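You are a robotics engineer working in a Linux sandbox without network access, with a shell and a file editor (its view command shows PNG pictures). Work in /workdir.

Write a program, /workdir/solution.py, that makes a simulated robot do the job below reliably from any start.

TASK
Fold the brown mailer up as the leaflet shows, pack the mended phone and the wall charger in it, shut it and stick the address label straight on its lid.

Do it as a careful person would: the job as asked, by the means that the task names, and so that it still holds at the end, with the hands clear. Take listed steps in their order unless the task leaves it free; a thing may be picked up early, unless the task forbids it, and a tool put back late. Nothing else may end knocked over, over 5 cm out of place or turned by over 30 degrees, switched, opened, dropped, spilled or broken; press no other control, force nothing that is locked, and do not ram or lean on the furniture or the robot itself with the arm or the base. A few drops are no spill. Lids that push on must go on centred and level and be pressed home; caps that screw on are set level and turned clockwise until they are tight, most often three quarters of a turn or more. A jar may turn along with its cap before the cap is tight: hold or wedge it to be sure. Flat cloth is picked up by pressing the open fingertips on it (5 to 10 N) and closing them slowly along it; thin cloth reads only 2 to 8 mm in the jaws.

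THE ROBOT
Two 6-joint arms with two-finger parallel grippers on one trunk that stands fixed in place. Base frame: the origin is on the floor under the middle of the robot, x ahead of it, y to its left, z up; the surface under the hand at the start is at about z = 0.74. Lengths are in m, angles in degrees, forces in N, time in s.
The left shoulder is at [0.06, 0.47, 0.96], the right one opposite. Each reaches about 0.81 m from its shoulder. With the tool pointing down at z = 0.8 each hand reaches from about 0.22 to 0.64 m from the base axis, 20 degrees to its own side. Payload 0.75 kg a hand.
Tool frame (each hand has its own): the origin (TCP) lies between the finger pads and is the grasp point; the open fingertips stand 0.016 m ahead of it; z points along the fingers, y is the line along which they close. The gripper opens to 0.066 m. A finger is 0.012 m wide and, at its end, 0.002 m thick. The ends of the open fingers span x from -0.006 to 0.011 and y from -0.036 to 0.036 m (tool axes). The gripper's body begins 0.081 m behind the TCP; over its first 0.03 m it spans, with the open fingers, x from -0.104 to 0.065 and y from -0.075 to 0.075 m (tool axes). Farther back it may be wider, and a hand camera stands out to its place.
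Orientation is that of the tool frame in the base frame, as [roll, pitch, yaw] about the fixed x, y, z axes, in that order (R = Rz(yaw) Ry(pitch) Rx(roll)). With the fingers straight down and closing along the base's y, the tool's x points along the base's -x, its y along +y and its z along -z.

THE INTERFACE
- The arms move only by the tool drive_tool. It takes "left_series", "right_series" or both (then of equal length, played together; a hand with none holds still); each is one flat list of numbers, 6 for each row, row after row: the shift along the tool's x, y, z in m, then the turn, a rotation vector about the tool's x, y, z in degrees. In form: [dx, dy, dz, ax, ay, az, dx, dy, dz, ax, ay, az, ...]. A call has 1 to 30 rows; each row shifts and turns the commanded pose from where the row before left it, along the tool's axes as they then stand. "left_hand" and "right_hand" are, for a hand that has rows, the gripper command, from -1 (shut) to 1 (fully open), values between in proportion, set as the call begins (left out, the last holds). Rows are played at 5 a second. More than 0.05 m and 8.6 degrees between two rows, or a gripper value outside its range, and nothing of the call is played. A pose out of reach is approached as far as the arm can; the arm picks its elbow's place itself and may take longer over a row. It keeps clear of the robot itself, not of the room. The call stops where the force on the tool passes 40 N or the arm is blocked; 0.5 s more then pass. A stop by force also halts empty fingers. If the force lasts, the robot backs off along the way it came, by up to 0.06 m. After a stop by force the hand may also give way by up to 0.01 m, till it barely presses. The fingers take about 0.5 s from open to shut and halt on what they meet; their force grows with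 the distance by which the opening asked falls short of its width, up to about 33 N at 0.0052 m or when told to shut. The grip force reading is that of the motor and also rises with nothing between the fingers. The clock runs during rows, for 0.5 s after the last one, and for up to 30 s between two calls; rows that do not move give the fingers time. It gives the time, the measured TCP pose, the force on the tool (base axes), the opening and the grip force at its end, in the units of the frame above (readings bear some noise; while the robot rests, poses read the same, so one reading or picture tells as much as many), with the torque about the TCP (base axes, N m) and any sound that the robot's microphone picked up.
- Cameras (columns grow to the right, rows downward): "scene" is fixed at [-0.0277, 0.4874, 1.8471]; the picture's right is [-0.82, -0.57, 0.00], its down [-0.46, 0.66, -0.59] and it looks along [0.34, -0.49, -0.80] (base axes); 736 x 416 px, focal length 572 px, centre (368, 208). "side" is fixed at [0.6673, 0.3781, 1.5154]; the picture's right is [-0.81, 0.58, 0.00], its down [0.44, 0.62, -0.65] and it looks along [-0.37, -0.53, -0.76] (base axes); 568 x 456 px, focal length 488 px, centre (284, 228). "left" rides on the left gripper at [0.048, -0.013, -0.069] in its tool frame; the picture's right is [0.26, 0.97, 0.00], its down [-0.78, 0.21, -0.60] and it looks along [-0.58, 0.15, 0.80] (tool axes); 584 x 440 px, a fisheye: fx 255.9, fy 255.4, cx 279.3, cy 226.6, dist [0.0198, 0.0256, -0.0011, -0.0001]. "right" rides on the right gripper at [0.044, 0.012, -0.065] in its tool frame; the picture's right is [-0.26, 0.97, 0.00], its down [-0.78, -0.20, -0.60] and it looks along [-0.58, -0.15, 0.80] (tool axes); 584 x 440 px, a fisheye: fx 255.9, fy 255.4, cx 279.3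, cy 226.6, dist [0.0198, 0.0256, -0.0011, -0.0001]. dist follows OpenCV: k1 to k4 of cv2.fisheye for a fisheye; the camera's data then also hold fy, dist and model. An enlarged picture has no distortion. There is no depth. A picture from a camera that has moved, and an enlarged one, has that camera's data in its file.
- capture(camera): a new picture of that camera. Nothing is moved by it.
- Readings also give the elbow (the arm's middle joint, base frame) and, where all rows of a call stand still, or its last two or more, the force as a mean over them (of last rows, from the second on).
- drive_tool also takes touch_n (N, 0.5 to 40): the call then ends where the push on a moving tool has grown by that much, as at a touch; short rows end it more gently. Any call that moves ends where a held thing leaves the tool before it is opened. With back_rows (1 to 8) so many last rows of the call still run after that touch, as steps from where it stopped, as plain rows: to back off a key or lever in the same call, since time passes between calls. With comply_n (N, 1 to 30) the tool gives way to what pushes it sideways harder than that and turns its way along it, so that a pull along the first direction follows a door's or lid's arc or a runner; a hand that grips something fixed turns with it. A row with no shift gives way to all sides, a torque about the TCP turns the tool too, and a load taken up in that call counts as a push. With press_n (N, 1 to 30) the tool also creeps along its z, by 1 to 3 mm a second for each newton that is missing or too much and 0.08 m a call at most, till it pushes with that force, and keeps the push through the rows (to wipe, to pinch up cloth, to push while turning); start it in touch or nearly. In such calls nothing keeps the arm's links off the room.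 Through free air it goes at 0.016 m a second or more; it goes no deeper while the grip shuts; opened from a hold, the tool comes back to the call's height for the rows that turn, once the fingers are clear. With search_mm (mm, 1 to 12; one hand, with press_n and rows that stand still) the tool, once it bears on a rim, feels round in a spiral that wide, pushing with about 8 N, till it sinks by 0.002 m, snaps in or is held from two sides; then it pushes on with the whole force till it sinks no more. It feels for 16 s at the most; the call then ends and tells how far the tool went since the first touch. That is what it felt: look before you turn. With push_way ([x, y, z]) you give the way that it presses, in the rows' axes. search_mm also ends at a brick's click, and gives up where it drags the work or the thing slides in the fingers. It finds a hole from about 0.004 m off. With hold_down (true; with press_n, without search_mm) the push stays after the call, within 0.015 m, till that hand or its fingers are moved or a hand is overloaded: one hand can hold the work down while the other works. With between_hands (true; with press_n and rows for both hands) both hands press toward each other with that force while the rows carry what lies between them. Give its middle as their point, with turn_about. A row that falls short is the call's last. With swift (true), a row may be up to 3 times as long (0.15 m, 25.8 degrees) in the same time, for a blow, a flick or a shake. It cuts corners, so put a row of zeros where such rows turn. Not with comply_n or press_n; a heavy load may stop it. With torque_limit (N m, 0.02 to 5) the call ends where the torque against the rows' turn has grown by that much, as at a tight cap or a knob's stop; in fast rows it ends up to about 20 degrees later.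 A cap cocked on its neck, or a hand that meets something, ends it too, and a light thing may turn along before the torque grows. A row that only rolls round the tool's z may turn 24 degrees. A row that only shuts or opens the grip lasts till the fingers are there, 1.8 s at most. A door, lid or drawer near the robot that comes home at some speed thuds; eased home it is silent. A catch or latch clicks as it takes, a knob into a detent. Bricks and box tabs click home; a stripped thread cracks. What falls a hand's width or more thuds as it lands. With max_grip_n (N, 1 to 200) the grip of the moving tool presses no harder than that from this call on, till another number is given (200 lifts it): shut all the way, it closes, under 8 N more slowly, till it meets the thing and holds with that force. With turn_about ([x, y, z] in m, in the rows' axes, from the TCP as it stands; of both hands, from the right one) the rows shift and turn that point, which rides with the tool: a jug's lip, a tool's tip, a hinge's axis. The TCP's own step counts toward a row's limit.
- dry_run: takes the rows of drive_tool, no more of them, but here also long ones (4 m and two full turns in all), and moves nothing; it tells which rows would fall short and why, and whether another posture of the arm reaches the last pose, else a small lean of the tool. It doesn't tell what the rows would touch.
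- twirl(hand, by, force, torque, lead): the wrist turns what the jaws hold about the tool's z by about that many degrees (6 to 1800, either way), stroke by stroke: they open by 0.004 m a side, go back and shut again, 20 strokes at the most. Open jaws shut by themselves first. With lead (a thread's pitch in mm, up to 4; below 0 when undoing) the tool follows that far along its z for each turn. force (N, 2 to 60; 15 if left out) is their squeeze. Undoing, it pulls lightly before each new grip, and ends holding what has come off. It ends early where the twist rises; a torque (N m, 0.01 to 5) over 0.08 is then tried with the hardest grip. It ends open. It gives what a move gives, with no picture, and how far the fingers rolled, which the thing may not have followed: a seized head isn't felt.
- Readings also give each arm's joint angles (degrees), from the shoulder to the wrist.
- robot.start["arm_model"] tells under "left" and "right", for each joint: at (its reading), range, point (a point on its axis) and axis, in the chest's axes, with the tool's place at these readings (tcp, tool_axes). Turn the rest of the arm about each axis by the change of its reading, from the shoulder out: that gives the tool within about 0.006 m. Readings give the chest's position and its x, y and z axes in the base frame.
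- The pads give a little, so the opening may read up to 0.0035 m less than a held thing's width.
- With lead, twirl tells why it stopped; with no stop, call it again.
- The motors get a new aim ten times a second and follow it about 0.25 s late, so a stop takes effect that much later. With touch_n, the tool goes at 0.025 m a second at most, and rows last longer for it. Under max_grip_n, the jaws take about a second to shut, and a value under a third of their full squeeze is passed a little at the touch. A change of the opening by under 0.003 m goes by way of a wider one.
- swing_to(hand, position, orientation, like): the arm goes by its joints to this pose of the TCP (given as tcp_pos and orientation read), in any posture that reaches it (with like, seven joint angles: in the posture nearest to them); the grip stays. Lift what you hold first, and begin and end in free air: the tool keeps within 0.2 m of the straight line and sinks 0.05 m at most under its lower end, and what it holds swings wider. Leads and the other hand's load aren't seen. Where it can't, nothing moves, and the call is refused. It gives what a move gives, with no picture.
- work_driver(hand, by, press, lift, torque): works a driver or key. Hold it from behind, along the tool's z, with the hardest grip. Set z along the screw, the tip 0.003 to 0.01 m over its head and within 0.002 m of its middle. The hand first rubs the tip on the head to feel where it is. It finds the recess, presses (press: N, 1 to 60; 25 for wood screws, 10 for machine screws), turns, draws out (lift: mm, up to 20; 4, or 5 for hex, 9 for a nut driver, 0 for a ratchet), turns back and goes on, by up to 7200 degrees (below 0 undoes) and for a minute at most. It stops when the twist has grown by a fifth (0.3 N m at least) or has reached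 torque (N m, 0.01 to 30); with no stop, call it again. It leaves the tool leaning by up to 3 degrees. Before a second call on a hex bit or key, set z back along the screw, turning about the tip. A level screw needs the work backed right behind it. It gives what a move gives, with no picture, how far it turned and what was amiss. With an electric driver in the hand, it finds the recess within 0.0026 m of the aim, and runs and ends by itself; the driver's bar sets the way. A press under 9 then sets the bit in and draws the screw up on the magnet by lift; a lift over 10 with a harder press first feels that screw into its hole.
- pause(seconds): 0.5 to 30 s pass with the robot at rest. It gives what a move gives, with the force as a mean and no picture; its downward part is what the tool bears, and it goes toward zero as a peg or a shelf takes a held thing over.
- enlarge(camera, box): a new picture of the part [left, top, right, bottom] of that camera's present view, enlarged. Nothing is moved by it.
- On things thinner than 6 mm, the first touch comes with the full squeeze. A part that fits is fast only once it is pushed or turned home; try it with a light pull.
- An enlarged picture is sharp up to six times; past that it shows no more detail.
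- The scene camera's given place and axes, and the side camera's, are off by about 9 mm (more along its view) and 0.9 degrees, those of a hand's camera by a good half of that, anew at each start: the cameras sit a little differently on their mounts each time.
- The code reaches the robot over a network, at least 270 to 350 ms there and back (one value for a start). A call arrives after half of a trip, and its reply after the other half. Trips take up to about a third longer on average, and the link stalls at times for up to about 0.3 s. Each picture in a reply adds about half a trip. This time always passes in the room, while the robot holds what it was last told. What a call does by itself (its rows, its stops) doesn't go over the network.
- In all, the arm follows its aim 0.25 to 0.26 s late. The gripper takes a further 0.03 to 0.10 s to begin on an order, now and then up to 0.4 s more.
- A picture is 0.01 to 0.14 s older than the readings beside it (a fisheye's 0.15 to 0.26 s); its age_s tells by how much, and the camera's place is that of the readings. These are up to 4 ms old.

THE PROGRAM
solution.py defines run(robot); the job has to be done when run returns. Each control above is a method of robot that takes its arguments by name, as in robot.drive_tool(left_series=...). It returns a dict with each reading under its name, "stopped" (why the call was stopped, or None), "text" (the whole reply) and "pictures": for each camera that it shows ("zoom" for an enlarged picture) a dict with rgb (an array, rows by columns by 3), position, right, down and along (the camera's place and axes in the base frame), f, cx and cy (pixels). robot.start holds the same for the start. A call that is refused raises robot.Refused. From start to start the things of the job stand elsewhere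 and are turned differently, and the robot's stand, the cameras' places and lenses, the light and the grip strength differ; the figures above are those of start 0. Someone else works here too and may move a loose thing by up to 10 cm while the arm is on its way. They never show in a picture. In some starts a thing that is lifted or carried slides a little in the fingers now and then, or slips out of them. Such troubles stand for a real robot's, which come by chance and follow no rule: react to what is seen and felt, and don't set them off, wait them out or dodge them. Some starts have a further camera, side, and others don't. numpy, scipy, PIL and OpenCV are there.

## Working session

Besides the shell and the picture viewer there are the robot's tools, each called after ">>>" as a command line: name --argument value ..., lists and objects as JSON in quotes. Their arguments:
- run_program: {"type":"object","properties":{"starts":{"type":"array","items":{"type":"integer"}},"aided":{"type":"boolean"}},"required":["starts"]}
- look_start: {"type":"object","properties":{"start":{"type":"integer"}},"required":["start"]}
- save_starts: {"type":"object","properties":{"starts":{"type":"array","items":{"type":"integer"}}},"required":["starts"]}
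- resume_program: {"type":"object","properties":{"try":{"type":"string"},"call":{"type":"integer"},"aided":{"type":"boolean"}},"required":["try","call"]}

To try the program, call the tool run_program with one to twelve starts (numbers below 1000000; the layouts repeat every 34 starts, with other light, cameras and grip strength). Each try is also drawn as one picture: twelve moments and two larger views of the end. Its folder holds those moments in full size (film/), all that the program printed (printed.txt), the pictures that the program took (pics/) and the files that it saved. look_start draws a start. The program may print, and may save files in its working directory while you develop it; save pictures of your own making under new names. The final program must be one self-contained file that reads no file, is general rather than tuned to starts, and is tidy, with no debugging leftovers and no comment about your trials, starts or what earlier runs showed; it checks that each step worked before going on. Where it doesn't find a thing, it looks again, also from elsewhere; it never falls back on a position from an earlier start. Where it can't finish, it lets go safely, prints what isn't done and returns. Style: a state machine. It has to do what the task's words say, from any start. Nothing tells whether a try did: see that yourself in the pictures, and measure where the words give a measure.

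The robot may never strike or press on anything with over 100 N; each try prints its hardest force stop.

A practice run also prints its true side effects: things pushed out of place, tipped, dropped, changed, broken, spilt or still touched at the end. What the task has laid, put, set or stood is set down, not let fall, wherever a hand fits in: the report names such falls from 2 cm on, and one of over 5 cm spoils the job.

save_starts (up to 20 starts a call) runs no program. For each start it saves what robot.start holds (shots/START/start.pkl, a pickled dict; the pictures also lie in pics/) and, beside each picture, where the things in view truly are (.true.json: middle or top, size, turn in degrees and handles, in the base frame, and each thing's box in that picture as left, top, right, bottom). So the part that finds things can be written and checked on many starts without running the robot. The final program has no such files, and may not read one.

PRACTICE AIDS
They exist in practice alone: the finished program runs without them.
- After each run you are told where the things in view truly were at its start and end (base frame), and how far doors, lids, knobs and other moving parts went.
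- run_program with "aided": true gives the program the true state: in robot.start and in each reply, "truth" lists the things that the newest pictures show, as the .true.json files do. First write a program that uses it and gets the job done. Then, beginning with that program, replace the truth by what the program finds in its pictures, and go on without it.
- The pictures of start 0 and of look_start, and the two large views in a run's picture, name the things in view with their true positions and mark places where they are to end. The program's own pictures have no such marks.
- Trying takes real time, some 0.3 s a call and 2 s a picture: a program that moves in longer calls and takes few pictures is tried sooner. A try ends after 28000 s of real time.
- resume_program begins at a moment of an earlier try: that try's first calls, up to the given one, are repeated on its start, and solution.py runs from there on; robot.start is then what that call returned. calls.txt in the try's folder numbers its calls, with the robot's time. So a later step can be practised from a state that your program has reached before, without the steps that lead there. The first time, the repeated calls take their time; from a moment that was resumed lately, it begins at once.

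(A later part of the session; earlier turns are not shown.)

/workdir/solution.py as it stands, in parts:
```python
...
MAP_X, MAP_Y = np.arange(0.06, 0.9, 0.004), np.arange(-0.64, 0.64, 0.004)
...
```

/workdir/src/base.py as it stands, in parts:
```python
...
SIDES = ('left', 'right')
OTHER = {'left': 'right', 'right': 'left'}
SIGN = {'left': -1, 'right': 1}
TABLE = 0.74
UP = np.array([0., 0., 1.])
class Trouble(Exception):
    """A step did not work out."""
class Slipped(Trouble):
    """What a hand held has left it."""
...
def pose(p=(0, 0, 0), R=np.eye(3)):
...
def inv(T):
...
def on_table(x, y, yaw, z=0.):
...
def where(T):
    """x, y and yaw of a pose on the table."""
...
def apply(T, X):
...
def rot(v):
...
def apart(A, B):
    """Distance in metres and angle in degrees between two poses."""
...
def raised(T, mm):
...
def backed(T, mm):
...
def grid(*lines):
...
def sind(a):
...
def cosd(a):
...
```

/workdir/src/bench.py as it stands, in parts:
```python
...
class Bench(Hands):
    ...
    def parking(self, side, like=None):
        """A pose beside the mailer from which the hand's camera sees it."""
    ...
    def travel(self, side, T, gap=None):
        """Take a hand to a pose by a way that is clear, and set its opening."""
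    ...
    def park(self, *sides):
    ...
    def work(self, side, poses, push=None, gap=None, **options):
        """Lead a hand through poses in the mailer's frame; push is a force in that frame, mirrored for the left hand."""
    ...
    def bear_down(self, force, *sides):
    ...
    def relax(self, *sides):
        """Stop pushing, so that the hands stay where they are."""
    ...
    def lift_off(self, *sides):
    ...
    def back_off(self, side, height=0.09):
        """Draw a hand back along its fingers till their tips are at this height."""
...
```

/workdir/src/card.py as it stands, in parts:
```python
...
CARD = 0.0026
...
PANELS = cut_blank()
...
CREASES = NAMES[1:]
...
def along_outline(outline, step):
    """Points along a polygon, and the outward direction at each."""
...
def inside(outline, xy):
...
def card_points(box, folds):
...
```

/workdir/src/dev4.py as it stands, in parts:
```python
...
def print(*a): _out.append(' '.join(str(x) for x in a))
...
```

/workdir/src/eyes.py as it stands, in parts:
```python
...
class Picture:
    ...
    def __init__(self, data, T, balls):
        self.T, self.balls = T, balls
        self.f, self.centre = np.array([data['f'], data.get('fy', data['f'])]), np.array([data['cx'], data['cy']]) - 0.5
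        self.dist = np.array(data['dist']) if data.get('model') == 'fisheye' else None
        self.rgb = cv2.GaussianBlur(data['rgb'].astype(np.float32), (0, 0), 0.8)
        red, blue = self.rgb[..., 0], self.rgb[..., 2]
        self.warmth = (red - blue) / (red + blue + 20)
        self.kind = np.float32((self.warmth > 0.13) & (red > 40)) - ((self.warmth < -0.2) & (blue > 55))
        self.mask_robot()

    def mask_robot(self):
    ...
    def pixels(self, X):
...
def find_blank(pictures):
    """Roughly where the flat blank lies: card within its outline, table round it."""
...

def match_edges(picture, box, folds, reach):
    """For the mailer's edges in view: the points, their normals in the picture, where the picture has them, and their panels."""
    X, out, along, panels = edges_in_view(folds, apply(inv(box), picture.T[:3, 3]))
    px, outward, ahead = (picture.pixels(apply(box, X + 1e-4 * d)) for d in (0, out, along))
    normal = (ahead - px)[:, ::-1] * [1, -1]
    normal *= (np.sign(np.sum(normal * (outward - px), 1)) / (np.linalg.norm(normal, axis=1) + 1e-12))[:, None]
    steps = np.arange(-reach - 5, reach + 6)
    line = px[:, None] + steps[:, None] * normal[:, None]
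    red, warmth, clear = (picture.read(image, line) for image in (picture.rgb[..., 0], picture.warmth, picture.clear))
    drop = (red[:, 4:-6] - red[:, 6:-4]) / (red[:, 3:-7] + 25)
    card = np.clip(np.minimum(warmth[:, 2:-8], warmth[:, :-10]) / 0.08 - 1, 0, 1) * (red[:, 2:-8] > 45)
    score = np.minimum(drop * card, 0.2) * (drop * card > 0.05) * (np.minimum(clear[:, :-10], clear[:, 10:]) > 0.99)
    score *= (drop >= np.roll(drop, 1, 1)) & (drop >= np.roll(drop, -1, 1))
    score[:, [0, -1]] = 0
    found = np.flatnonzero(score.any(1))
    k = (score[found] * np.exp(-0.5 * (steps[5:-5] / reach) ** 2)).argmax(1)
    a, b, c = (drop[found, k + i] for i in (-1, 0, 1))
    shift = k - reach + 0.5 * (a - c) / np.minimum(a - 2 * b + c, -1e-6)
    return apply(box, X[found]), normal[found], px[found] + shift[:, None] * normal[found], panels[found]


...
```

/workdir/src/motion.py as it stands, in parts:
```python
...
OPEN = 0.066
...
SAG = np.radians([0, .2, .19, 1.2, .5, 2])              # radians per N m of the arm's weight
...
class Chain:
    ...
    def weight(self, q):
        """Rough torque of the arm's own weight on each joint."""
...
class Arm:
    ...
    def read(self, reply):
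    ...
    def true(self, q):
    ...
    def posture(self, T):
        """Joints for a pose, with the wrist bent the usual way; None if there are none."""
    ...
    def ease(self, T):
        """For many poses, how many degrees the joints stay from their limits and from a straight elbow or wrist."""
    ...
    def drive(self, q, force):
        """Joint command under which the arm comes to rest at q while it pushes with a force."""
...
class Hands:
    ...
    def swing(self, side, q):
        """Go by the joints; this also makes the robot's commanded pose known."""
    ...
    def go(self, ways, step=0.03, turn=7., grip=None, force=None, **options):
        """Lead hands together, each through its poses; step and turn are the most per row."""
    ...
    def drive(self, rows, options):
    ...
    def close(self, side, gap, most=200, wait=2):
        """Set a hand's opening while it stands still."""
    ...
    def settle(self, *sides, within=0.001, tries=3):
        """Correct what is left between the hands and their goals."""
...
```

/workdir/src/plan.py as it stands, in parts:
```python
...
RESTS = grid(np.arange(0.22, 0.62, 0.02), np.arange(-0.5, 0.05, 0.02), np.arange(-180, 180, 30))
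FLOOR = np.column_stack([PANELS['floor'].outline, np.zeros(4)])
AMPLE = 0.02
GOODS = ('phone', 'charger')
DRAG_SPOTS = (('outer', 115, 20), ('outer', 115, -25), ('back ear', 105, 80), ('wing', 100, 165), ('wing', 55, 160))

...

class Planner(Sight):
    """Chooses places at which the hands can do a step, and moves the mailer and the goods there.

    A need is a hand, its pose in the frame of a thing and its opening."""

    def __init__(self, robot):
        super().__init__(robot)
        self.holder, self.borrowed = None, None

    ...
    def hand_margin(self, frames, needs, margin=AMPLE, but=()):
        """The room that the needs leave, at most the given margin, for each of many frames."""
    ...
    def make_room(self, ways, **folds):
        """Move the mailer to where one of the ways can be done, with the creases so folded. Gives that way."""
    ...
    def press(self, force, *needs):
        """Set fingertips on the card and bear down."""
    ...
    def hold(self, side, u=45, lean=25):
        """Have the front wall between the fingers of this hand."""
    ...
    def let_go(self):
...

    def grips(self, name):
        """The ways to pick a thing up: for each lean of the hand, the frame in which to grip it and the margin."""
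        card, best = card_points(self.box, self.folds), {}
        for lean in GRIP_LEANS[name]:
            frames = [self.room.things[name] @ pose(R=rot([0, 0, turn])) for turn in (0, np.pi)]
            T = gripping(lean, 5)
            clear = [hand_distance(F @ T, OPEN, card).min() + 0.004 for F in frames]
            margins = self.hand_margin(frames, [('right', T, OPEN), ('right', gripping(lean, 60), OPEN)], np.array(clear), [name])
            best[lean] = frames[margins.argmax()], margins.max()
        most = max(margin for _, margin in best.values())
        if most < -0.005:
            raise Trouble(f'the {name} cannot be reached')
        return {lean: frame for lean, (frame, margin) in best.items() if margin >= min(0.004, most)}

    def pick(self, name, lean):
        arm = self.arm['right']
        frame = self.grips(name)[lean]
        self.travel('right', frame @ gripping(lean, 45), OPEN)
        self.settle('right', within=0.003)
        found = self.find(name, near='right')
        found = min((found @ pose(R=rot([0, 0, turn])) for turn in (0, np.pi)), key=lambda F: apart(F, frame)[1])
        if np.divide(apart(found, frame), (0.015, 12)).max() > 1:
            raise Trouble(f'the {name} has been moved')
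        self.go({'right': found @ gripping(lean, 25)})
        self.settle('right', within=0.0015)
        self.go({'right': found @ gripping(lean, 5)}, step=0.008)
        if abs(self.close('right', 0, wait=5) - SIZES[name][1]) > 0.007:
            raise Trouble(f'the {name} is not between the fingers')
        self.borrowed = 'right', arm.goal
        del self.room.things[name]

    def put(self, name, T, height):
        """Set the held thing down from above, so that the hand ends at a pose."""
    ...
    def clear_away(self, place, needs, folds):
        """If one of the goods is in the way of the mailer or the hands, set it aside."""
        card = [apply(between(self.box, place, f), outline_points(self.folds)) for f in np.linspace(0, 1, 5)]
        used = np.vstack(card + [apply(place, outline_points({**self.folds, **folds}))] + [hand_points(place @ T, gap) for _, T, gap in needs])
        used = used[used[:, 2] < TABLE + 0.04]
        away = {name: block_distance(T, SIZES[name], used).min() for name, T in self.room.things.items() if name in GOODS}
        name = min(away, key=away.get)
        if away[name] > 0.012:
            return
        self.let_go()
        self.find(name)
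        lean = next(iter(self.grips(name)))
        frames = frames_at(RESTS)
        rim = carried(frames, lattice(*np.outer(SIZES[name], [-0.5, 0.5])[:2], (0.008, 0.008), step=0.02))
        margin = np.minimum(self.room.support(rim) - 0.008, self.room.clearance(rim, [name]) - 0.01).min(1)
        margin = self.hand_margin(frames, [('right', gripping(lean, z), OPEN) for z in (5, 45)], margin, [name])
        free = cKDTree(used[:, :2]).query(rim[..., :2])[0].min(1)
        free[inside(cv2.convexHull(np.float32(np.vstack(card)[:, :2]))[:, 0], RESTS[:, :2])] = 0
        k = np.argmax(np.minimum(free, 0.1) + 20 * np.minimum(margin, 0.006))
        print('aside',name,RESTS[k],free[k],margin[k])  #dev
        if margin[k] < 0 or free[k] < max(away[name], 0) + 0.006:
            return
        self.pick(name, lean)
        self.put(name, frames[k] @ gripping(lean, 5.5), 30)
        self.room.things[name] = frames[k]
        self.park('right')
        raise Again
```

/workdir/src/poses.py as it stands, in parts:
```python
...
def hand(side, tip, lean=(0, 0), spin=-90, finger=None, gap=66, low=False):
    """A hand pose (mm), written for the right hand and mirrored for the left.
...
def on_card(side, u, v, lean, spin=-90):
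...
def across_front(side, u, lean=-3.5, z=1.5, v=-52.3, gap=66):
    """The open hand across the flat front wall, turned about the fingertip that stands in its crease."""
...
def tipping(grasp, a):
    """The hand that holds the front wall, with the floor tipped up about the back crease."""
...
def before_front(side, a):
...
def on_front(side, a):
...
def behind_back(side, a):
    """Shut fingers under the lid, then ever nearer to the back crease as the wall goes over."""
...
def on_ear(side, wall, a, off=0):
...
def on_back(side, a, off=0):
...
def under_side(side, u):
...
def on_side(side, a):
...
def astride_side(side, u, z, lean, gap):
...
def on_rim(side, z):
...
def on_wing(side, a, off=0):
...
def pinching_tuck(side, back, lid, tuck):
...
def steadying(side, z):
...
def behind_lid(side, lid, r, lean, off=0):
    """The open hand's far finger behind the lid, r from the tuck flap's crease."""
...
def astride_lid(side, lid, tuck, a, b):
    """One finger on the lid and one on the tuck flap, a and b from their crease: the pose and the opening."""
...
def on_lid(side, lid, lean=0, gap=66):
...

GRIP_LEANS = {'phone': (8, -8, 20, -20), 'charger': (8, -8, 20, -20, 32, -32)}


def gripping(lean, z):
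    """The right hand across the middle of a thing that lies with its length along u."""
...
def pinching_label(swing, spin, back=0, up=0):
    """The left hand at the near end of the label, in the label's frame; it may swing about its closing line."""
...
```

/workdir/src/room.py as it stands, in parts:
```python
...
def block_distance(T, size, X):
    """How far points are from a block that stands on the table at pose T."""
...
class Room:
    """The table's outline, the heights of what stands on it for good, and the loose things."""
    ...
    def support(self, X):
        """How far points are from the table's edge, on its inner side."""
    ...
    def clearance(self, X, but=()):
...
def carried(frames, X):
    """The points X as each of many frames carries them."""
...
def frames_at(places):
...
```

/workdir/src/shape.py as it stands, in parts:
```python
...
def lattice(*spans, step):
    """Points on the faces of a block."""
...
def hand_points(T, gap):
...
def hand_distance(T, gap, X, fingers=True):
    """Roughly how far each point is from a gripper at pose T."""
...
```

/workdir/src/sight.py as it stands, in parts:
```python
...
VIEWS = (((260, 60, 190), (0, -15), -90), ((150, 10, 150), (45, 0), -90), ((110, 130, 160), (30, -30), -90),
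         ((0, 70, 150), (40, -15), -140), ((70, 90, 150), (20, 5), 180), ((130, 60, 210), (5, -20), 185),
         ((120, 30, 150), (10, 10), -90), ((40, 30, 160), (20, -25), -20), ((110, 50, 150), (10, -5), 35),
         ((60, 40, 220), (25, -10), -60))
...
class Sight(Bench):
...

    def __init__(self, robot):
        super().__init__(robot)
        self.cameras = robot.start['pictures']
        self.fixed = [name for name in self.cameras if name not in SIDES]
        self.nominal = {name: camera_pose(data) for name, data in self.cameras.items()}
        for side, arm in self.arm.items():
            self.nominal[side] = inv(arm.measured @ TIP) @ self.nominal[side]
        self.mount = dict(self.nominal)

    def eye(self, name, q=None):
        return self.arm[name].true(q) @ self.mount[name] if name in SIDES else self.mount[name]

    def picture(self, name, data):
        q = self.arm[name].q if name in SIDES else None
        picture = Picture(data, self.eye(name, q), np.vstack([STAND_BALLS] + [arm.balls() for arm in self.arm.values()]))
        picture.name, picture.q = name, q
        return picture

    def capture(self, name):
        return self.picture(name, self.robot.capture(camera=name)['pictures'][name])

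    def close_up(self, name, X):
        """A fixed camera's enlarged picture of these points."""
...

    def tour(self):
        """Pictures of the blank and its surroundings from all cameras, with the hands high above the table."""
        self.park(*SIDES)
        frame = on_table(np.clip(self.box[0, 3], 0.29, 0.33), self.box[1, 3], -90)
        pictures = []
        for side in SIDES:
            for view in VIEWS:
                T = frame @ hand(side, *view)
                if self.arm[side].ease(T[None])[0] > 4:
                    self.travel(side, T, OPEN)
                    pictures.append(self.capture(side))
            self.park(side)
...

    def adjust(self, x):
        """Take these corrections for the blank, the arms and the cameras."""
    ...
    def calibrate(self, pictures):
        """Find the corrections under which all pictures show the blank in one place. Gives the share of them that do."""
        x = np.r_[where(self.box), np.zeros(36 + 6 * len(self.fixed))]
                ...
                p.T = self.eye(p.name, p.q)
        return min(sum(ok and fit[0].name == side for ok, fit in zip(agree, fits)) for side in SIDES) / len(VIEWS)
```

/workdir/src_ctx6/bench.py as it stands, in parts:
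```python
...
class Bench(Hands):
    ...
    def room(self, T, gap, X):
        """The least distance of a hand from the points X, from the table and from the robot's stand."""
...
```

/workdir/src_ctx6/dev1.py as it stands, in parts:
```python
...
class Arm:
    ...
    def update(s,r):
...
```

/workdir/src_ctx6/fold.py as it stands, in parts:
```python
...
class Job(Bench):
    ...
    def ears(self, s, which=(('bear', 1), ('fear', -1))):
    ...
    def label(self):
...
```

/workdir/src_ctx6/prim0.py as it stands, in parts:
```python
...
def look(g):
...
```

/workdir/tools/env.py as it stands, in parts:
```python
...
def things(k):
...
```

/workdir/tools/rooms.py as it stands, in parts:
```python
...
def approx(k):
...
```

```bash
cd /workdir; python3 - <<'E'
s=open('/workdir/src/plan.py').read()
old=s[s.index('    def grips(self, name):'):s.index('    def pick(self, name, lean):')]
new='''    def grip_margin(self, name, frames, lean):
        return self.hand_margin(frames, [('right', gripping(lean, z), OPEN) for z in (5, 50)], but=[name])

    def grips(self, name):
        """The ways to pick a thing up: for each lean of the hand that has room, the frame in which to grip it."""
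        card, ways = card_points(self.box, self.folds), {}
        frames = [self.room.things[name] @ turn for turn in HALF_TURNS]
        for lean in (8, -8, 20, -20):
            clear = [hand_distance(F @ gripping(lean, 5), OPEN, card).min() + 0.005 for F in frames]
            margins = np.minimum(self.grip_margin(name, frames, lean), clear)
            if margins.max() > 0.002:
                ways[lean] = frames[margins.argmax()]
        return ways

    def rest_margin(self, name, frames):
        """The room round a thing at each of many frames."""
        rim = carried(frames, footprint(name))
        card = cKDTree(card_points(self.box, self.folds)[:, :2]).query(rim[..., :2])[0] - 0.008
        return np.min([self.room.support(rim), self.room.clearance(rim, [name]), card], axis=0).min(1)

    def fetch(self, name):
        """Slide a thing that cannot be gripped where it lies to a spot nearby where it can."""
        here = where(self.room.things[name])
        shifts = grid(np.arange(-0.09, 0.091, 0.01), np.arange(-0.09, 0.091, 0.01), [0])
        margin = np.max([self.grip_margin(name, frames_at(here + shifts) @ turn, 8) for turn in HALF_TURNS], axis=0)
        margin = np.min([margin] + [self.rest_margin(name, frames_at(here + f * shifts)) + 0.02 * (1 - f) for f in (0.3, 0.6, 1)], axis=0)
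        shift = shifts[np.argmax(margin - 0.05 * np.linalg.norm(shifts, axis=1))]
        ends = [on_table(*here[:2] + d, -90) for d in (0, shift[:2])]
        top = SIZES[name][2] * 1000
        tips = [('right', hand('right', [0, 0, top], lean, low=True), 0) for lean in ((10, 0), (0, 25), (35, -30))]
        T = max(tips, key=lambda need: self.hand_margin(ends, [need], but=[name]).min())[1]
        self.travel('right', raised(ends[0] @ T, 20), 0)
        self.settle('right', within=0.003)
        self.go({'right': [raised(ends[0] @ T, h) for h in (5, -1)]}, step=0.005)
        self.go({}, force={'right': 20 * shift - 4 * UP}, wait=1)
        self.go({'right': raised(ends[1] @ T, -1)}, step=0.01)
        self.lift_off('right')
        self.room.things[name] = on_table(*here + shift)
        self.park('right')
        raise Again

'''
s=s.replace(old,new)
old=s[s.index('        self.find(name)\n        lean = next'):]
new='''        self.find(name)
        lean = next(iter(self.grips(name)), None)
        if lean is None:
            self.fetch(name)
        frames = frames_at(RESTS)
        margin = np.minimum(self.grip_margin(name, frames, lean), self.rest_margin(name, frames) - 0.008)
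        free = cKDTree(used[:, :2]).query(carried(frames, footprint(name))[..., :2])[0].min(1)
        free[inside(cv2.convexHull(np.float32(np.vstack(card)[:, :2]))[:, 0], RESTS)] = 0
        k = np.argmax(np.minimum(free, 0.1) + 20 * np.minimum(margin, 0.006))
        print('aside',name,RESTS[k],free[k],margin[k])  #dev
        if margin[k] > 0 and free[k] > max(away[name], 0) + 0.006:
            self.pick(name, lean)
            self.put(name, frames[k] @ gripping(lean, 5.5), 30)
            self.room.things[name] = frames[k]
            self.park('right')
            raise Again
'''
s=s.replace(old,new).replace("(found @ pose(R=rot([0, 0, turn])) for turn in (0, np.pi))","(found @ turn for turn in HALF_TURNS)")
s=s.replace("AMPLE = 0.02\n","AMPLE = 0.02\nHALF_TURNS = (np.eye(4), np.diag([-1., -1, 1, 1]))\n")
s=s.replace('''class Planner(Sight):''','''def footprint(name):
    return lattice(*np.outer(SIZES[name][:2], [-0.5, 0.5]), (0.008, 0.008), step=0.012)


class Planner(Sight):''')
open('/workdir/src/plan.py','w').write(s)
s=open('/workdir/src/poses.py').read().replace("GRIP_LEANS = {'phone': (8, -8, 20, -20), 'charger': (8, -8, 20, -20, 32, -32)}\n\n\n","")
s+='''

LABEL_SPOT = pose([0.016, 0, 0.061])
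LABEL_GRIPS = ((0, 0), (0, 180), (20, 0), (-20, 180), (40, 0), (-40, 180), (-40, 0), (40, 180))


def laying(grip, a, up=0, back=0):
    """The hand that holds the label by its near end, with its far end on the lid and a degrees between them."""
    return LABEL_SPOT @ pinching_label(*grip, 66 * cosd(a) - 65 + back, 66 * sind(a) + up)


def on_label(v, z=0):
    return LABEL_SPOT @ hand('right', [0, v, z], (30, 15), 180, low=True)


def dabbing(v, z=0):
    return LABEL_SPOT @ hand('right', [0, v, z], (0, 0), -90)
'''
open('/workdir/src/poses.py','w').write(s)
E
cat > src/job.py <<'E'

# ---------------------------------------------------------------- the job

BOTH = SIDES[::-1]
ROLLING = ((82, 82, 12, 45, 1), (73, 72, 5, 45, 2), (69, 62, 0, 45, 4), (48, 60, 0, 49, 1.5), (47, 50, 0, 48, 1),
           (52, 38, 0, 42, 1), (58, 26, 0, 34, 1), (59, 11, 0, 32, 0))   # u, z, lean, opening, force
TILTING = ((-35, 16, 0), (-20, 16, 3), (-5, 16, 15), (8, 17, 28), (16, 20, 36), (24, 23, 36))
TUCKING = ((28, 68, 26, 38), (35, 82, 33, 36), (42, 96, 40, 35), (49, 108, 46, 34), (57, 116, 50, 34), (66, 114, 51, 32),
           (74, 108, 49, 24), (80, 102, 47, 15))


class Job(Planner):
    """The states. Each looks, does what is left of its step, checks it and names the next state."""

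    def expect(self, least, *creases):
        """Look at these creases; they have to be folded at least so far."""
        self.look(*creases)
        for crease in creases:
            if self.folds[crease] < least:
                raise Trouble(f'the {crease} stands at {self.folds[crease]:.0f} degrees')

    def raise_front(self):
        """Grip the flat front wall between its crease and its edge, lever it up and pinch it."""
        self.look('front')
        side, u = self.make_room({(s, u): [(s, across_front(s, u, a), OPEN) for a in (-3.5, 25, 53)]
                                  for u in (25, 60, -25, -60) for s in BOTH})
        arm = self.arm[side]
        at = lambda *args, **more: across_front(side, u, *args, **more)
        self.park(OTHER[side])
        self.reach(side, at(z=18 + 59 * sind(self.folds['front']), v=-51.3), OPEN)
        self.work(side, [at(z=16, v=-51.3)], step=0.015)
        self.work(side, [at(z=7, v=-51.3)], step=0.004)
        self.settle(side)
        self.work(side, [at(v=-51.3)], step=0.003)
        self.bear_down(17 if self.folds['front'] < 20 else 10, side)
        if self.folds['front'] > 20:
            self.close(side, 0.042, 7, wait=7)
        elif self.close(side, 0.045, 15, wait=7) > 0.058:
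            self.close(side, 0.045, 25, wait=4)
            self.close(side, 0.045, 15)
        for _ in range(4):
            gap = arm.gap * 1000
            self.st('squeezed', side)  #dev
            if gap < 46:
                break
            self.work(side, [at(a, gap=gap) for a in range(3, 28, 6)])
            if arm.gap * 1000 < gap - 6:
                self.close(side, OPEN)
                raise Slipped('the front wall has slipped')
            self.work(side, [at(a, gap=gap) for a in range(33, 54, 5)], (0, 0, -12), turn=6)
            self.st('turned', side)  #dev
            self.work(side, [at(53, v=-51.5)], (0, 0, -10), OPEN, wait=1, sliding=True)
            self.work(side, [at(a, v=-51.5) for a in range(45, -1, -5)], turn=6)
            self.close(side, 0.042, 7, wait=7)
        self.close(side, 0.036, 7)
        self.bear_down(3, side)
        if not 0.0008 < self.close(side, 0, wait=5) < 0.008:
            raise Slipped('the front wall is not between the fingers')
        self.folds['front'], self.holder = 90, side
        self.box = self.box @ pose([0, (inv(self.box) @ arm.T)[1, 3] + 0.0515, 0])
        self.expect(70, 'front')
        return 'crease_back'

    def crease_back(self):
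        """With the back wall held flat, tip the floor up by the front wall."""
        if not self.holder:
            return 'raise_front'
        side, other = self.holder, OTHER[self.holder]
        grasp = self.grasp(side)[1]
        spot = (other, on_card(other, max(45, 20 - SIGN[side] * grasp[0, 3] * 1000), 95, (28, 8)), 0)
        self.make_room({side: [spot] + [(side, tipping(grasp, a), 0) for a in (40, 84)]})
        grasp = self.grasp(side)[1]
        self.press(12, spot)
        self.work(side, [tipping(grasp, a) for a in [*range(4, 85, 8), 70, 55, 40]], (0, 0, 0), step=0.016)
        self.st('tipped')  #dev
        self.relax(other)
        self.go({other: self.box @ hand(other, [120, 60, 110], (28, 0)), side: self.box @ tipping(grasp, 20)}, step=0.02)
        self.work(side, [tipping(grasp, a) for a in (10, 0)], step=0.016)
        self.folds['back'] = 39
        self.park(other)
        self.expect(22, 'back')
        return 'stand_front'

    def stand_front(self):
        """Push the front wall over, with the floor held down, so far that it stays upright."""
        floor = lambda s: (s, on_card(s, 42, 32, (22, 0)), 0)
        self.folds['front'] = min(self.folds['front'], 46) if self.holder else self.folds['front']
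        side = self.make_room({s: [floor(OTHER[s]), (s, before_front(s, 35), 0), (s, on_front(s, 155), 0)] for s in BOTH})
        other = OTHER[side]
        self.let_go()
        self.press(16, floor(other))
        start = self.folds['front']
        self.travel(side, self.box @ raised(before_front(side, start), 45), 0)
        self.work(side, [before_front(side, start)], step=0.015)
        self.settle(side, within=0.002)
        for a in (a for a in (60, 90, 120, 140, 150, 155) if a > start):
            push = 2.5 * self.box[:3, :3] @ [0, sind(a), cosd(a)]
            self.go({side: [self.box @ on_front(side, x) for x in np.linspace(start, a, 4)[1:]]}, step=0.012,
                    force={side: push, other: -16 * UP - push * [0.3, 0.3, 0]})
            start = a
        self.st('front')  #dev
        self.go({side: [self.box @ on_front(side, a) for a in np.linspace(155, 70, 8)]}, force={side: np.zeros(3), other: -16 * UP})
        self.work(side, [raised(on_front(side, 70), 40)])
        self.folds['front'] = 80
        self.lift_off(other)
        self.park(other, side)
        self.expect(72, 'front')
        return 'stand_back'

    def stand_back(self):
        """Push the lid over from behind, so far that the back wall stays upright."""
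        self.look('back')
        start = min(self.folds['back'], 80) - 9
        wall = lambda s: (s, on_card(s, 160, 0, (25, 0), 180), 0.06)
        side = self.make_room({s: [wall(OTHER[s]), (s, backed(behind_back(s, start), 45), 0)]
                               + [(s, behind_back(s, a), 0) for a in (start, 60, 90, 125, 162)] for s in BOTH})
        self.let_go()
        self.press(15, wall(OTHER[side]))
        self.travel(side, self.box @ backed(behind_back(side, start), 45), 0)
        self.work(side, [behind_back(side, start)], step=0.015)
        for a, force in ((90, 0.5), (120, 1), (146, 3), (162, 15)):
            self.work(side, [behind_back(side, x) for x in np.linspace(start, a, 7)], force * np.array([0, -sind(a), cosd(a)]),
                      step=0.025, wait=1)
            start = a
        self.st('back')  #dev
        self.work(side, [behind_back(side, 146)], (0, 0, 0))
        self.work(side, [behind_back(side, a) for a in np.linspace(140, 80, 10)] + [backed(behind_back(side, 80), 80)])
        self.folds['back'] = 81
        self.lift_off(OTHER[side])
        self.park(OTHER[side], side)
        self.expect(70, 'back')
        return 'fold_ears'

    def steady(self, side, needs, *grip, **folds):
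        """Have the other hand hold the mailer down where this one has room for its needs."""
        self.hold(OTHER[side], *grip)
        self.make_room({side: needs}, **folds)
        self.bear_down(8, OTHER[side])

    def fold_ears(self):
        """Push each ear in past square, so that it springs back to square."""
        for side in SIDES:
            for wall, v in (('back', 1), ('front', -1)):
                ear = f'{side} {wall} ear'
                if self.folds[ear] > 74:
                    continue
                start = self.folds[ear]
                near = on_ear(side, wall, start, 14)
                self.steady(side, [(side, T, 0) for T in (backed(near, 40), near, on_ear(side, wall, 60), on_ear(side, wall, 160))])
                self.travel(side, self.box @ backed(near, 40), 0)
                self.work(side, [near], step=0.015)
                self.settle(side, within=0.002)
                for a in (a for a in (45, 100, 130, 160) if a > start):
                    self.work(side, [on_ear(side, wall, x) for x in np.linspace(start, a, 5)[1:]], (-sind(a), -v * cosd(a), 0), step=0.012)
                    start = a
                self.st(ear, side)  #dev
                self.work(side, [on_ear(side, wall, a) for a in (135, 110, 95, 85)] + [backed(on_ear(side, wall, 85), 60)], (0, 0, 0), step=0.012)
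                self.folds[ear] = 82
                self.expect(74, ear)
            self.right_back(side)
        return 'fold_sides'

    def right_back(self, side):
        """Ease the back wall upright again, if it has been drawn back."""
        if self.folds['back'] < 79 and self.holder == OTHER[side]:
            near = on_back(side, self.folds['back'], 12)
            self.steady(side, [(side, T, 0) for T in (backed(near, 70), near)])
            self.travel(side, self.box @ backed(near, 70), 0)
            self.work(side, [near], step=0.02)
            self.work(side, [on_back(side, 97)], (0, -1, 0), step=0.005)
            self.work(side, [on_back(side, 80, 6)], (0, 0, 0), step=0.004)
            self.work(side, [backed(on_back(side, 80, 10), 70)])
            self.folds['back'] = 81
            self.look('back')

    def fold_sides(self):
        """Raise each outer wall and roll its inner wall over the ears till the tab clicks into its slot."""
        for side in BOTH:
            chain = [f'{side} {part}' for part in ('outer', 'top', 'inner')]
            if self.folds[chain[0]] > 80:
                continue
            self.steady(side, [(side, T, 0) for T in (under_side(side, 235), under_side(side, 182), on_side(side, 50), on_side(side, 92))]
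                        + [(side, astride_side(side, *ROLLING[k][:4]), 0.049) for k in (0, -1)] + [(side, on_rim(side, 60), 0)])
            self.raise_side(side)
            self.roll_side(side)
            self.folds.update(dict.fromkeys(chain, 90))
            self.folds.update({f'{side} front ear': 90, f'{side} back ear': 90, 'back': 86})
            self.park(side)
            self.expect(80, chain[0])
        return 'fold_wings'

    def raise_side(self, side):
        """Tilt the mailer so that a finger gets under the flat side, and sweep that up."""
        other = OTHER[side]
        home, start = self.arm[other].goal, self.folds[f'{side} outer']
        reach, most = (0.212, 12) if self.folds[f'{other} outer'] < 45 else (0.09, 15)
        edge = self.box @ pose([-SIGN[side] * reach, 0, 0])
        tilted = lambda a: edge @ pose(R=rot([0, -SIGN[side] * np.radians(a), 0])) @ inv(edge) @ home
        self.travel(side, self.box @ under_side(side, 235), 0)
        self.go({other: [tilted(a) for a in (4, 8, most)]}, force={other: np.zeros(3)})
        self.work(side, [under_side(side, 182)], step=0.012)
        self.go({side: [self.box @ on_side(side, a) for a in (22, 30, 38)], other: [tilted(a) for a in (8, 4, 0)]}, step=0.012)
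        self.bear_down(8, other)
        self.st('lowered')  #dev
        for a in (65, 92):
            self.work(side, [on_side(side, a - d) for d in (18, 9, 0)], (-0.7 * sind(a), 0, 0.7 * cosd(a)), step=0.015)
        self.st('up')  #dev

    def roll_side(self, side):
        """One finger keeps the outer wall up while the other turns the inner wall down and closes it against the ears."""
        at = lambda *args: astride_side(side, *args)
        gently = {'max_grip_n': 25, 'sliding': True}
        self.work(side, [at(88, 100, 15, 0)])
        self.settle(side, within=0.002, tries=2)
        for u, z, lean, gap, force in ROLLING:
            self.work(side, [at(u, z, lean, gap)], (0, 0, -force), gap / 1000, step=0.008, **gently)
        self.work(side, [at(90 - gap, z, 0, gap) for gap, z in ((26, 11), (20, 13), (14, 15), (9, 17))], (0, 0, 1), 0,
                  step=0.004, wait=3, **gently)
        self.st('closed', side)  #dev
        self.work(side, [at(81, 10, 0, 9)], (0, 0, -14), step=0.003, sliding=True, wait=1)
        self.relax(side)
        self.close(side, 0.03)
        self.work(side, [at(69, 80, 0, 30)])
        self.work(side, [on_rim(side, 70)], gap=0, turn=8)
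        self.settle(side)
        self.work(side, [on_rim(side, 61)], step=0.003)
        self.bear_down(9, side)
        self.st('rim', side)  #dev
        self.lift_off(side)

    def fold_wings(self):
        """Push each wing of the lid in past square."""
        for side, grip in (('left', (45, 25)), ('right', (20, 12))):
            wing = f'{side} wing'
            if self.folds[wing] > 84:
                continue
            start = self.folds[wing]
            near = on_wing(side, start, 34)
            self.steady(side, [(side, T, 0) for T in (backed(near, 50), near, on_wing(side, 70), on_wing(side, 172))], *grip)
            self.travel(side, self.box @ backed(near, 50), 0)
            self.work(side, [near], step=0.015)
            self.settle(side, within=0.002)
            for a in (a for a in (20, 45, 70, 100, 130, 160, 172) if a > start):
                self.work(side, [on_wing(side, x) for x in np.linspace(start, a, 4)], (-1.6 * sind(a), -1.6 * cosd(a), 0), step=0.012)
                start = a
            self.st(wing, side)  #dev
            self.work(side, [on_wing(side, a) for a in (150, 130, 110, 95, 85)] + [backed(on_wing(side, 85), 60)], (0, 0, 0), step=0.012)
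            self.folds[wing] = 94
            self.expect(84, wing)
        return 'fold_tuck'

    def fold_tuck(self):
        """Crease the tuck flap and lean the lid back, out of the way of the packing."""
        side = 'right'
        at = lambda lid, tuck: pinching_tuck(side, self.folds['back'], lid, tuck)
        self.look('lid', 'tuck')
        start = np.array([self.folds['lid'], self.folds['tuck']])
        self.steady(side, [(side, T, OPEN) for T in (backed(at(*start), 40), at(-46, 62), at(-92, 125))], 20, 12)
        self.travel(side, self.box @ backed(at(*start), 40), OPEN)
        self.work(side, [at(*start)], step=0.015)
        self.settle(side, within=0.002)
        if self.close(side, 0, wait=4) < 0.0008:
            raise Trouble('the tuck flap is not between the fingers')
        there_and_back = [*np.linspace(start, (-92, 125), 9)[1:], (-72, 98), (-52, 72)]
        self.work(side, [at(*folds) for folds in there_and_back], step=0.015, sliding=True)
        self.close(side, 0.04)
        self.go({side: backed(self.arm[side].goal, 50)})
        self.folds.update(lid=-48, tuck=66)
        self.park(side)
        self.look('lid', 'tuck')
        if self.folds['lid'] > -35 or self.folds['tuck'] < 50:
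            raise Trouble('the lid does not stay back')
        return 'pack'

    def pack(self):
        """Lay the phone on the floor of the box and the charger on the phone."""
        for name, floor in zip(GOODS, (CARD, CARD + SIZES['phone'][2])):
            if name in self.packed:
                continue
            self.look()
            self.find(name)
            grips = self.grips(name)
            if not grips:
                self.let_go()
                self.fetch(name)
            spot = pose([0, 0.003, floor])
            lean, turn = self.make_room({(lean, k): [('right', spot @ turn @ gripping(lean, z), 0.056) for z in (6, 90)]
                                         for lean in grips for k, turn in enumerate(HALF_TURNS)})
            self.let_go()
            self.pick(name, lean)
            self.go({'right': raised(self.arm['right'].goal, 30)}, step=0.015)
            self.look()
            self.put(name, self.box @ spot @ HALF_TURNS[turn] @ gripping(lean, 6), 85 - floor * 1000)
            self.st('packed')  #dev
            self.packed.append(name)
        self.park('right')
        return 'shut'

    def shut(self):
        """Swing the lid over and steer the tuck flap in behind the front wall, while the other hand steadies the box."""
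        side, other = 'right', 'left'
        self.look('lid', 'tuck')
        lid, stages = self.folds['lid'], TUCKING
        if lid < 85:
            first = behind_lid(side, lid, 16, 0, 22) if lid < 20 else astride_lid(side, lid, self.folds['tuck'], 30, 38)[0]
            poses = [backed(first, 60), first, behind_lid(side, *TILTING[-1]), astride_lid(side, *TUCKING[3])[0], on_lid(side, 91, -9)]
            self.make_room({side: [(other, steadying(other, 60), 0.06)] + [(side, T, OPEN) for T in poses]})
            self.let_go()
            self.press(8, (other, steadying(other, 61.5), 0.06))
            self.travel(side, self.box @ poses[0], OPEN)
            self.work(side, [first], step=0.015)
            self.settle(side, within=0.003)
            if lid < 20:
                self.work(side, [behind_lid(side, *p) for p in [(lid, 16, 0), *TILTING] if p[0] >= lid], (0, -0.7, 0), step=0.015)
            else:
                stages = [(max(lid, p[0]), *p[1:]) for p in TUCKING[1:]]
            for stage in stages:
                T, gap = astride_lid(side, *stage)
                force = np.interp(stage[0], [28, 66], [0.7, 2.8])
                self.work(side, [T], (0, -0.1 * force, -force), gap, step=0.01, max_grip_n=12, sliding=True, wait=1)
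            self.st('astride', side)  #dev
            self.work(side, [on_lid(side, 82)], gap=OPEN, sliding=True)
            self.work(side, [on_lid(side, 91)], (0, 0, -7), step=0.004, sliding=True, wait=1)
            self.work(side, [on_lid(side, 91, -9)], turn=4)
            self.work(side, [on_lid(side, 91, -9, 54)], gap=0.048, max_grip_n=5, wait=5, sliding=True)
            self.close(side, OPEN)
            self.lift_off(*SIDES)
            self.folds.update(lid=91, tuck=88, back=89, front=89)
            self.park(*BOTH)
            self.expect(85, 'lid')
        return 'stick_label'

    def stick_label(self):
        """Peel the label off its feeder, lay it on the lid from its far end on and press that end down."""
        self.look()
        frame = raised(self.find('label'), 75)
        taking = lambda grip: [('left', pinching_label(*grip, back, up), 0.024) for back, up in ((0, 0), (26, 0), (20, 60))]
        margins = {grip: self.hand_margin([frame], taking(grip), but=['label'])[0] for grip in LABEL_GRIPS}
        grip = self.make_room({grip: [('left', laying(grip, a, up), 0.008) for a, up in ((43, 30), (8, 0))]
                               + [('left', laying(grip, 8, 0, 22), 0.008), ('right', on_label(25), 0)]
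                               for grip, margin in margins.items() if margin >= min(0.004, max(margins.values()))})
        self.take_label(frame, grip)
        self.travel('right', self.box @ hand('right', [90, 25, 110], (30, 15), 180), 0)
        self.travel('left', self.box @ laying(grip, 43, 30))
        self.look()
        self.work('left', [laying(grip, 43, 10)], step=0.01)
        self.settle('left')
        fix = self.label_in_hand(grip)
        at = lambda *args: laying(grip, *args) @ fix
        self.work('left', [at(43, 8)], step=0.005, turn=3)
        self.settle('left')
        self.st('over')  #dev
        self.work('left', [at(a) for a in (43, 35, 27, 20, 14)] + [at(8, 0, -1)], step=0.005, sliding=True)
        self.borrowed = None
        self.work('right', [on_label(25, 19), on_label(25, 5)])
        self.work('right', [on_label(25, -1)], step=0.003)
        self.bear_down(5, 'right')
        self.close('left', 0.008)
        self.work('left', [at(8, 0, 20)], step=0.004, sliding=True)
        self.work('left', [at(8, 50, 30)], sliding=True)
        self.park('left')
        self.lift_off('right')
        return 'press_label'

    def take_label(self, frame, grip):
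        at = lambda back, up=0: frame @ pinching_label(*grip, back, up)
        self.travel('left', at(32, 35), 0.024)
        self.settle('left', within=0.002)
        before, frame = frame, raised(self.find('label', near='left'), 75)
        if np.divide(apart(before, frame), (0.015, 10)).max() > 1:
            raise Trouble('the label has been moved')
        self.go({'left': at(24)})
        self.settle('left')
        self.go({'left': at(0)}, step=0.008)
        self.settle('left')
        self.close('left', 0, wait=4)
        self.st('pinched', 'left')  #dev
        self.borrowed = 'left', at(0)
        self.go({'left': [at(2, 8), at(6, 25)]}, step=0.005)
        self.go({'left': at(20, 70)}, step=0.01)

    def press_label(self):
        """Press the label on all over, from its far end to its near end."""
        self.look()
        self.make_room({'right': [('right', dabbing(v), 0.034) for v in (-30, 30)]})
        self.travel('right', self.box @ dabbing(30, 20), 0.034)
        for v, gap in ((30, 0.034), (10, 0.034), (-10, 0.034), (-30, 0.034), (-30, 0), (-5, 0)):
            self.work('right', [dabbing(v, 10)], (0, 0, 0), gap)
            self.work('right', [dabbing(v, 3), dabbing(v, -1)], step=0.004)
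            self.bear_down(5, 'right')
            self.work('right', [dabbing(v, 10)], (0, 0, 0), step=0.006)
        self.park(*BOTH)
        self.expect(85, 'lid')
        self.check_label()
        return 'done'

    def recover(self):
        """Set down what is held, get both hands clear of the work and see how it stands."""
        self.holder = None
        self.relax(*SIDES)
        if self.borrowed:
            (side, T), self.borrowed = self.borrowed, None
            if self.arm[side].gap > 0.008 or side == 'left':
                self.travel(side, raised(T, 35))
                self.go({side: T}, step=0.008, sliding=True)
        for side, arm in self.arm.items():
            if arm.squeeze > 3 and arm.gap > 0.0008:
                self.close(side, min(OPEN, arm.gap + 0.02))
            if arm.T[2, 3] < TABLE + 0.14:
                self.back_off(side)
        self.park(*SIDES)
        if self.room:
            self.look(*CREASES)


def run(robot):
    job, state, failures = Job(robot), 'survey', Counter()
    while state != 'done':
        try:
            state = getattr(job, state)()
        except Again:
            failures[state] += 1
        except (Trouble, robot.Refused) as trouble:
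            print(f'{state}: {trouble}')
            failures[state] += 0.4 if isinstance(trouble, Slipped) else 1
            try:
                job.recover()
            except (Trouble, robot.Refused) as more:
                print(f'getting clear: {more}')
        if failures[state] > 6:
            print(f'The job is not done: it stops at the step {state}.')
            return
E
```

```text
(no output)
```

```bash
cd /workdir; python3 - <<'E'
s=open('/workdir/src/sight.py').read()
old=s[s.index('    def tour(self):'):s.index('    def adjust(self, x):')]
new='''    def share_in_view(self, name, X):
        picture = self.picture(name, self.cameras[name])
        return picture.at(picture.clear, X).mean()

    def tour(self):
        """Pictures of the blank and its surroundings from all cameras, with the hands high above the table."""
        frame = on_table(np.clip(self.box[0, 3], 0.29, 0.33), np.clip(self.box[1, 3], -0.12, 0.08), -90)
        card, pictures, best = card_points(self.box, {}), [], dict.fromkeys(self.fixed, -1)
        self.park(*SIDES)
        for side in SIDES:
            for T in [frame @ hand(side, *view) for view in VIEWS] + [self.parking(side)]:
                if self.arm[side].ease(T[None])[0] > 3:
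                    self.travel(side, T, OPEN)
                    pictures.append(self.capture(side))
                for name in self.fixed:
                    share = self.share_in_view(name, card)
                    if share > best[name] + 0.2:
                        best[name] = share
                        pictures += [self.capture(name), self.close_up(name, card)]
        return pictures

'''
s=s.replace(old,new)
s=s.replace('''        return min(sum(ok and fit[0].name == side for ok, fit in zip(agree, fits)) for side in SIDES) / len(VIEWS)
''','''        sound = Counter(fit[0].name for ok, fit in zip(agree, fits) if ok)
        self.trusted = [name for name in self.fixed if sound[name]]
        return min(sound[side] for side in SIDES)
''').replace("Gives the share of them that do.","Gives how many of a hand's do, at least.")
s=s.replace("        self.mount = dict(self.nominal)\n","        self.mount, self.trusted = dict(self.nominal), []\n")
open('/workdir/src/sight.py','w').write(s)
s=open('/workdir/src/eyes.py').read()
old=s[s.index("        self.kind = np"):s.index("        self.mask_robot()")]
new='''        bluish = (self.warmth < -0.2) & (blue > 55)
        self.table = np.float32(bluish & (blue > 0.55 * np.median(blue[bluish] if bluish.any() else 0)))
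        self.kind = np.float32((self.warmth > 0.13) & (red > 40)) - bluish
'''
s=s.replace(old,new)
s=s.replace('''def match_edges(''','''def relief(pictures, box, things):
    """The table's outline, and the heights of what stands on it: space through which table or blank shows is empty."""
    panels = [apply(box, np.insert(along_outline(p.outline, 0.002)[0], 2, CARD, 1)) for p in PANELS.values()]
    masks = []
    for p in pictures:
        blank = np.zeros(p.clear.shape, np.uint8)
        for outline in panels:
            cv2.fillPoly(blank, [np.int32(p.pixels(outline).clip(-999, 2000))], 1)
        masks.append(np.maximum(p.table, cv2.dilate(blank, np.ones((5, 5))) * (p.warmth > -0.3) * (p.rgb[..., 0] > 45)))
    cells, shape = grid(MAP_X, MAP_Y, [TABLE]), (len(MAP_X), len(MAP_Y))
    parts = ndimage.label(ndimage.binary_opening((sum(p.at(p.table, cells) for p in pictures) > 1.5).reshape(shape), iterations=3))[0]
    main = np.bincount(parts[parts > 0]) > 0.15 * np.bincount(parts[parts > 0]).max()
    table = cv2.fillPoly(np.zeros(shape, np.uint8), [cv2.convexHull(np.int32(np.argwhere(main[parts])[:, ::-1]))], 1) > 0
    loose = np.min([block_distance(T, SIZES[name], cells) for name, T in things.items()] + [np.ones(len(cells))], axis=0)
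    heights, taken = np.zeros(len(cells)), np.flatnonzero(ndimage.binary_erosion(table, iterations=3).ravel() & (loose > 0.018))
    for z in np.r_[0.004, np.arange(0.01, 0.1, 0.01), np.arange(0.1, 0.33, 0.025)]:
        taken = taken[sum(p.at(mask, cells[taken] + z * UP) for p, mask in zip(pictures, masks)) < 1.5]
        heights[taken] = z + 0.004
    return table, ndimage.grey_opening(heights.reshape(shape), 2)


def match_edges(''')
open('/workdir/src/eyes.py','w').write(s)
s=open('/workdir/src/job.py').read()
s=s.replace('''    def expect(self''','''    def __init__(self, robot):
        super().__init__(robot)
        self.packed = []

    def survey(self):
        """Find the blank, look at it from all round to learn the true places of hands and cameras, and map the table."""
        for side, arm in self.arm.items():
            self.swing(side, arm.q)
        score, box = find_blank([self.capture(name) for name in self.cameras])
        self.box = box if score > 0.35 else on_table(0.3, 0, -90)
        pictures = self.tour()
        self.keep('tour', pictures)  #dev
        score, self.box = find_blank(pictures)
        if score < 0.3 or self.calibrate(pictures) < 5:
            raise Trouble('the flat mailer is not found')
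        pictures = [p for p in pictures if p.name in SIDES or p.name in self.trusted]
        things = self.find_all(pictures)
        self.room = Room(*relief(pictures, self.box, things), things)
        return 'raise_front'

    def expect(self''',1)
open('/workdir/src/job.py','w').write(s)
E
cat > tools/fake.py <<'E'
exec(open('/workdir/tools/env.py').read()); exec(open('/workdir/tools/rooms.py').read())
import traceback
V='-v' in sys.argv
_print=print
def print(*a):
    if V: _print('   ',*a)
    elif a[0] in('aside',): G.notes.append('aside '+a[1])
    elif a[0]=='room' and a[3]<4: G.notes.append(f'{G.state}:m{a[3]}')
def callers(): return [f.name for f in traceback.extract_stack()]
class Fake(Job):
    def st(s,*a): pass
    def look(s,*a,**k): pass
    def find(s,n,**k): return s.room.things[n]
    def label_in_hand(s,g): return np.eye(4)
    def check_label(s): pass
    def let_go(s):
        if s.holder and s.state=='stand_front': s.folds['front']=45
        elif s.holder: s.folds['front']=82
        Job.let_go(s)
    def fetch(s,n): s.notes.append('fetch '+n); Job.fetch(s,n)
    def close(s,side,gap,most=200,wait=2):
        c=callers(); a=s.arm[side]; a.grip=gap
        if gap==0: gap=SIZES[s.cur][1] if 'pick' in c else .002
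        if 'raise_front' in c and 'make_room' not in c and gap==.045 and most==15: gap=.057
        a.gap=gap; s.rows+=wait+3; return gap
    def pick(s,n,l): s.cur=n; Job.pick(s,n,l)
    def lead(s,aims,grip=None,force=None,free=False,wait=0,sliding=False,**o):
        n=max(map(len,aims.values())); s.rows+=n+wait+4; c=callers()
        for h,g in (grip or {}).items():
            if g!=s.arm[h].grip: s.arm[h].gap=g
            s.arm[h].grip=g
        for h,f in (force or {}).items(): s.arm[h].force=np.array(f,float)
        for i in range(n):
            for h,p in aims.items(): s.arm[h].q=s.arm[h].aim=p[i]
            for h in aims:
                a=s.arm[h]; b=s.arm[OTHER[h]]; P=hand_points(a.T,a.gap); C=hand_points(a.true(a.drive(a.q,a.force)+SAG*a.chain.weight(a.q)),a.gap)
                m={'stand':np.maximum(C[:,0]-.179,C[:,2]-.86).min(),'obst':s.room.clearance(P,['label']*('take_label' in c or 'stick_label' in c)+([s.cur] if 'pick' in c else [])+list(GOODS)*('fetch' in c)).min(),
                   'hands':hand_distance(b.T,b.gap,P).min()-.006,'table':P[56:,2].min()-TABLE-.005,'ease':a.ease(a.T[None])[0]/1000}
                for k,v in m.items():
                    key=f"{s.state}/{[x for x in c if x not in('lead','go','work','callers')][-1]}:{h[0]}:{k}"
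                    if v<0: s.bad[key]=min(s.bad.get(key,0),round(v*1000))
for k in [int(a) for a in sys.argv[1:] if a!='-v']:
    a=approx(k); G=g=Fake(a.robot); g.box,g.room=a.box,a.room; g.rows=0; g.bad={}; g.notes=[]; g.state='raise_front'; t=time.time(); g.cur=''
    for h,arm in g.arm.items(): arm.q=arm.aim=arm.posture(g.parking(h))
    n=0
    while g.state!='done':
        print(g.state)
        try: g.state=getattr(g,g.state)()
        except Again:
            n+=1
            if n>6: g.notes.append('LOOP'); break
        except Exception as e:
            g.notes.append(f'FAIL {g.state} {[(f.name,f.lineno) for f in traceback.extract_tb(e.__traceback__)][1:]} {e!r}'); break
    _print(k,f'{g.rows/5:.0f}s cpu{time.time()-t:.0f}',g.notes,g.bad,flush=True)
E
export OMP_NUM_THREADS=1 OPENBLAS_NUM_THREADS=1; python3 tools/fake.py 12 -v
```

```text
    raise_front
    room ('right', 60) [ 350. -120.  -75.] 20
    crease_back
    room right [ 325. -100.  -75.] 20
    stand_front
    room right [387.5 -60.  -90. ] 20
    stand_back
    room right [350. -80. -95.] 20
    fold_ears
    room right None 19
    room left [312.5 -80.  -75. ] 20
    room left [337.5 -80.  -90. ] 20
    room left None 20
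    room right None 20
    room right [387.5 -20.  -90. ] 20
    fold_sides
    room right [387.5 -20.  -85. ] 20
    room right None 20
    room left [362.5 -20.  -75. ] 20
    fold_wings
    room left None 16
    room left [362.5 -20.  -90. ] 20
    room right None 20
    fold_tuck
    room right None 20
    pack
    room (8, 0) None 20
    room (8, 0) None 20
    shut
    room right [350. -40. -90.] 20
    stick_label
    room (0, 0) [387.5 -40.  -90. ] 20
    press_label
    room right None 20
12 666s cpu53 [] {'stand_front/stand_front:r:hands': -4, 'stand_front/stand_front:l:hands': -5}
```

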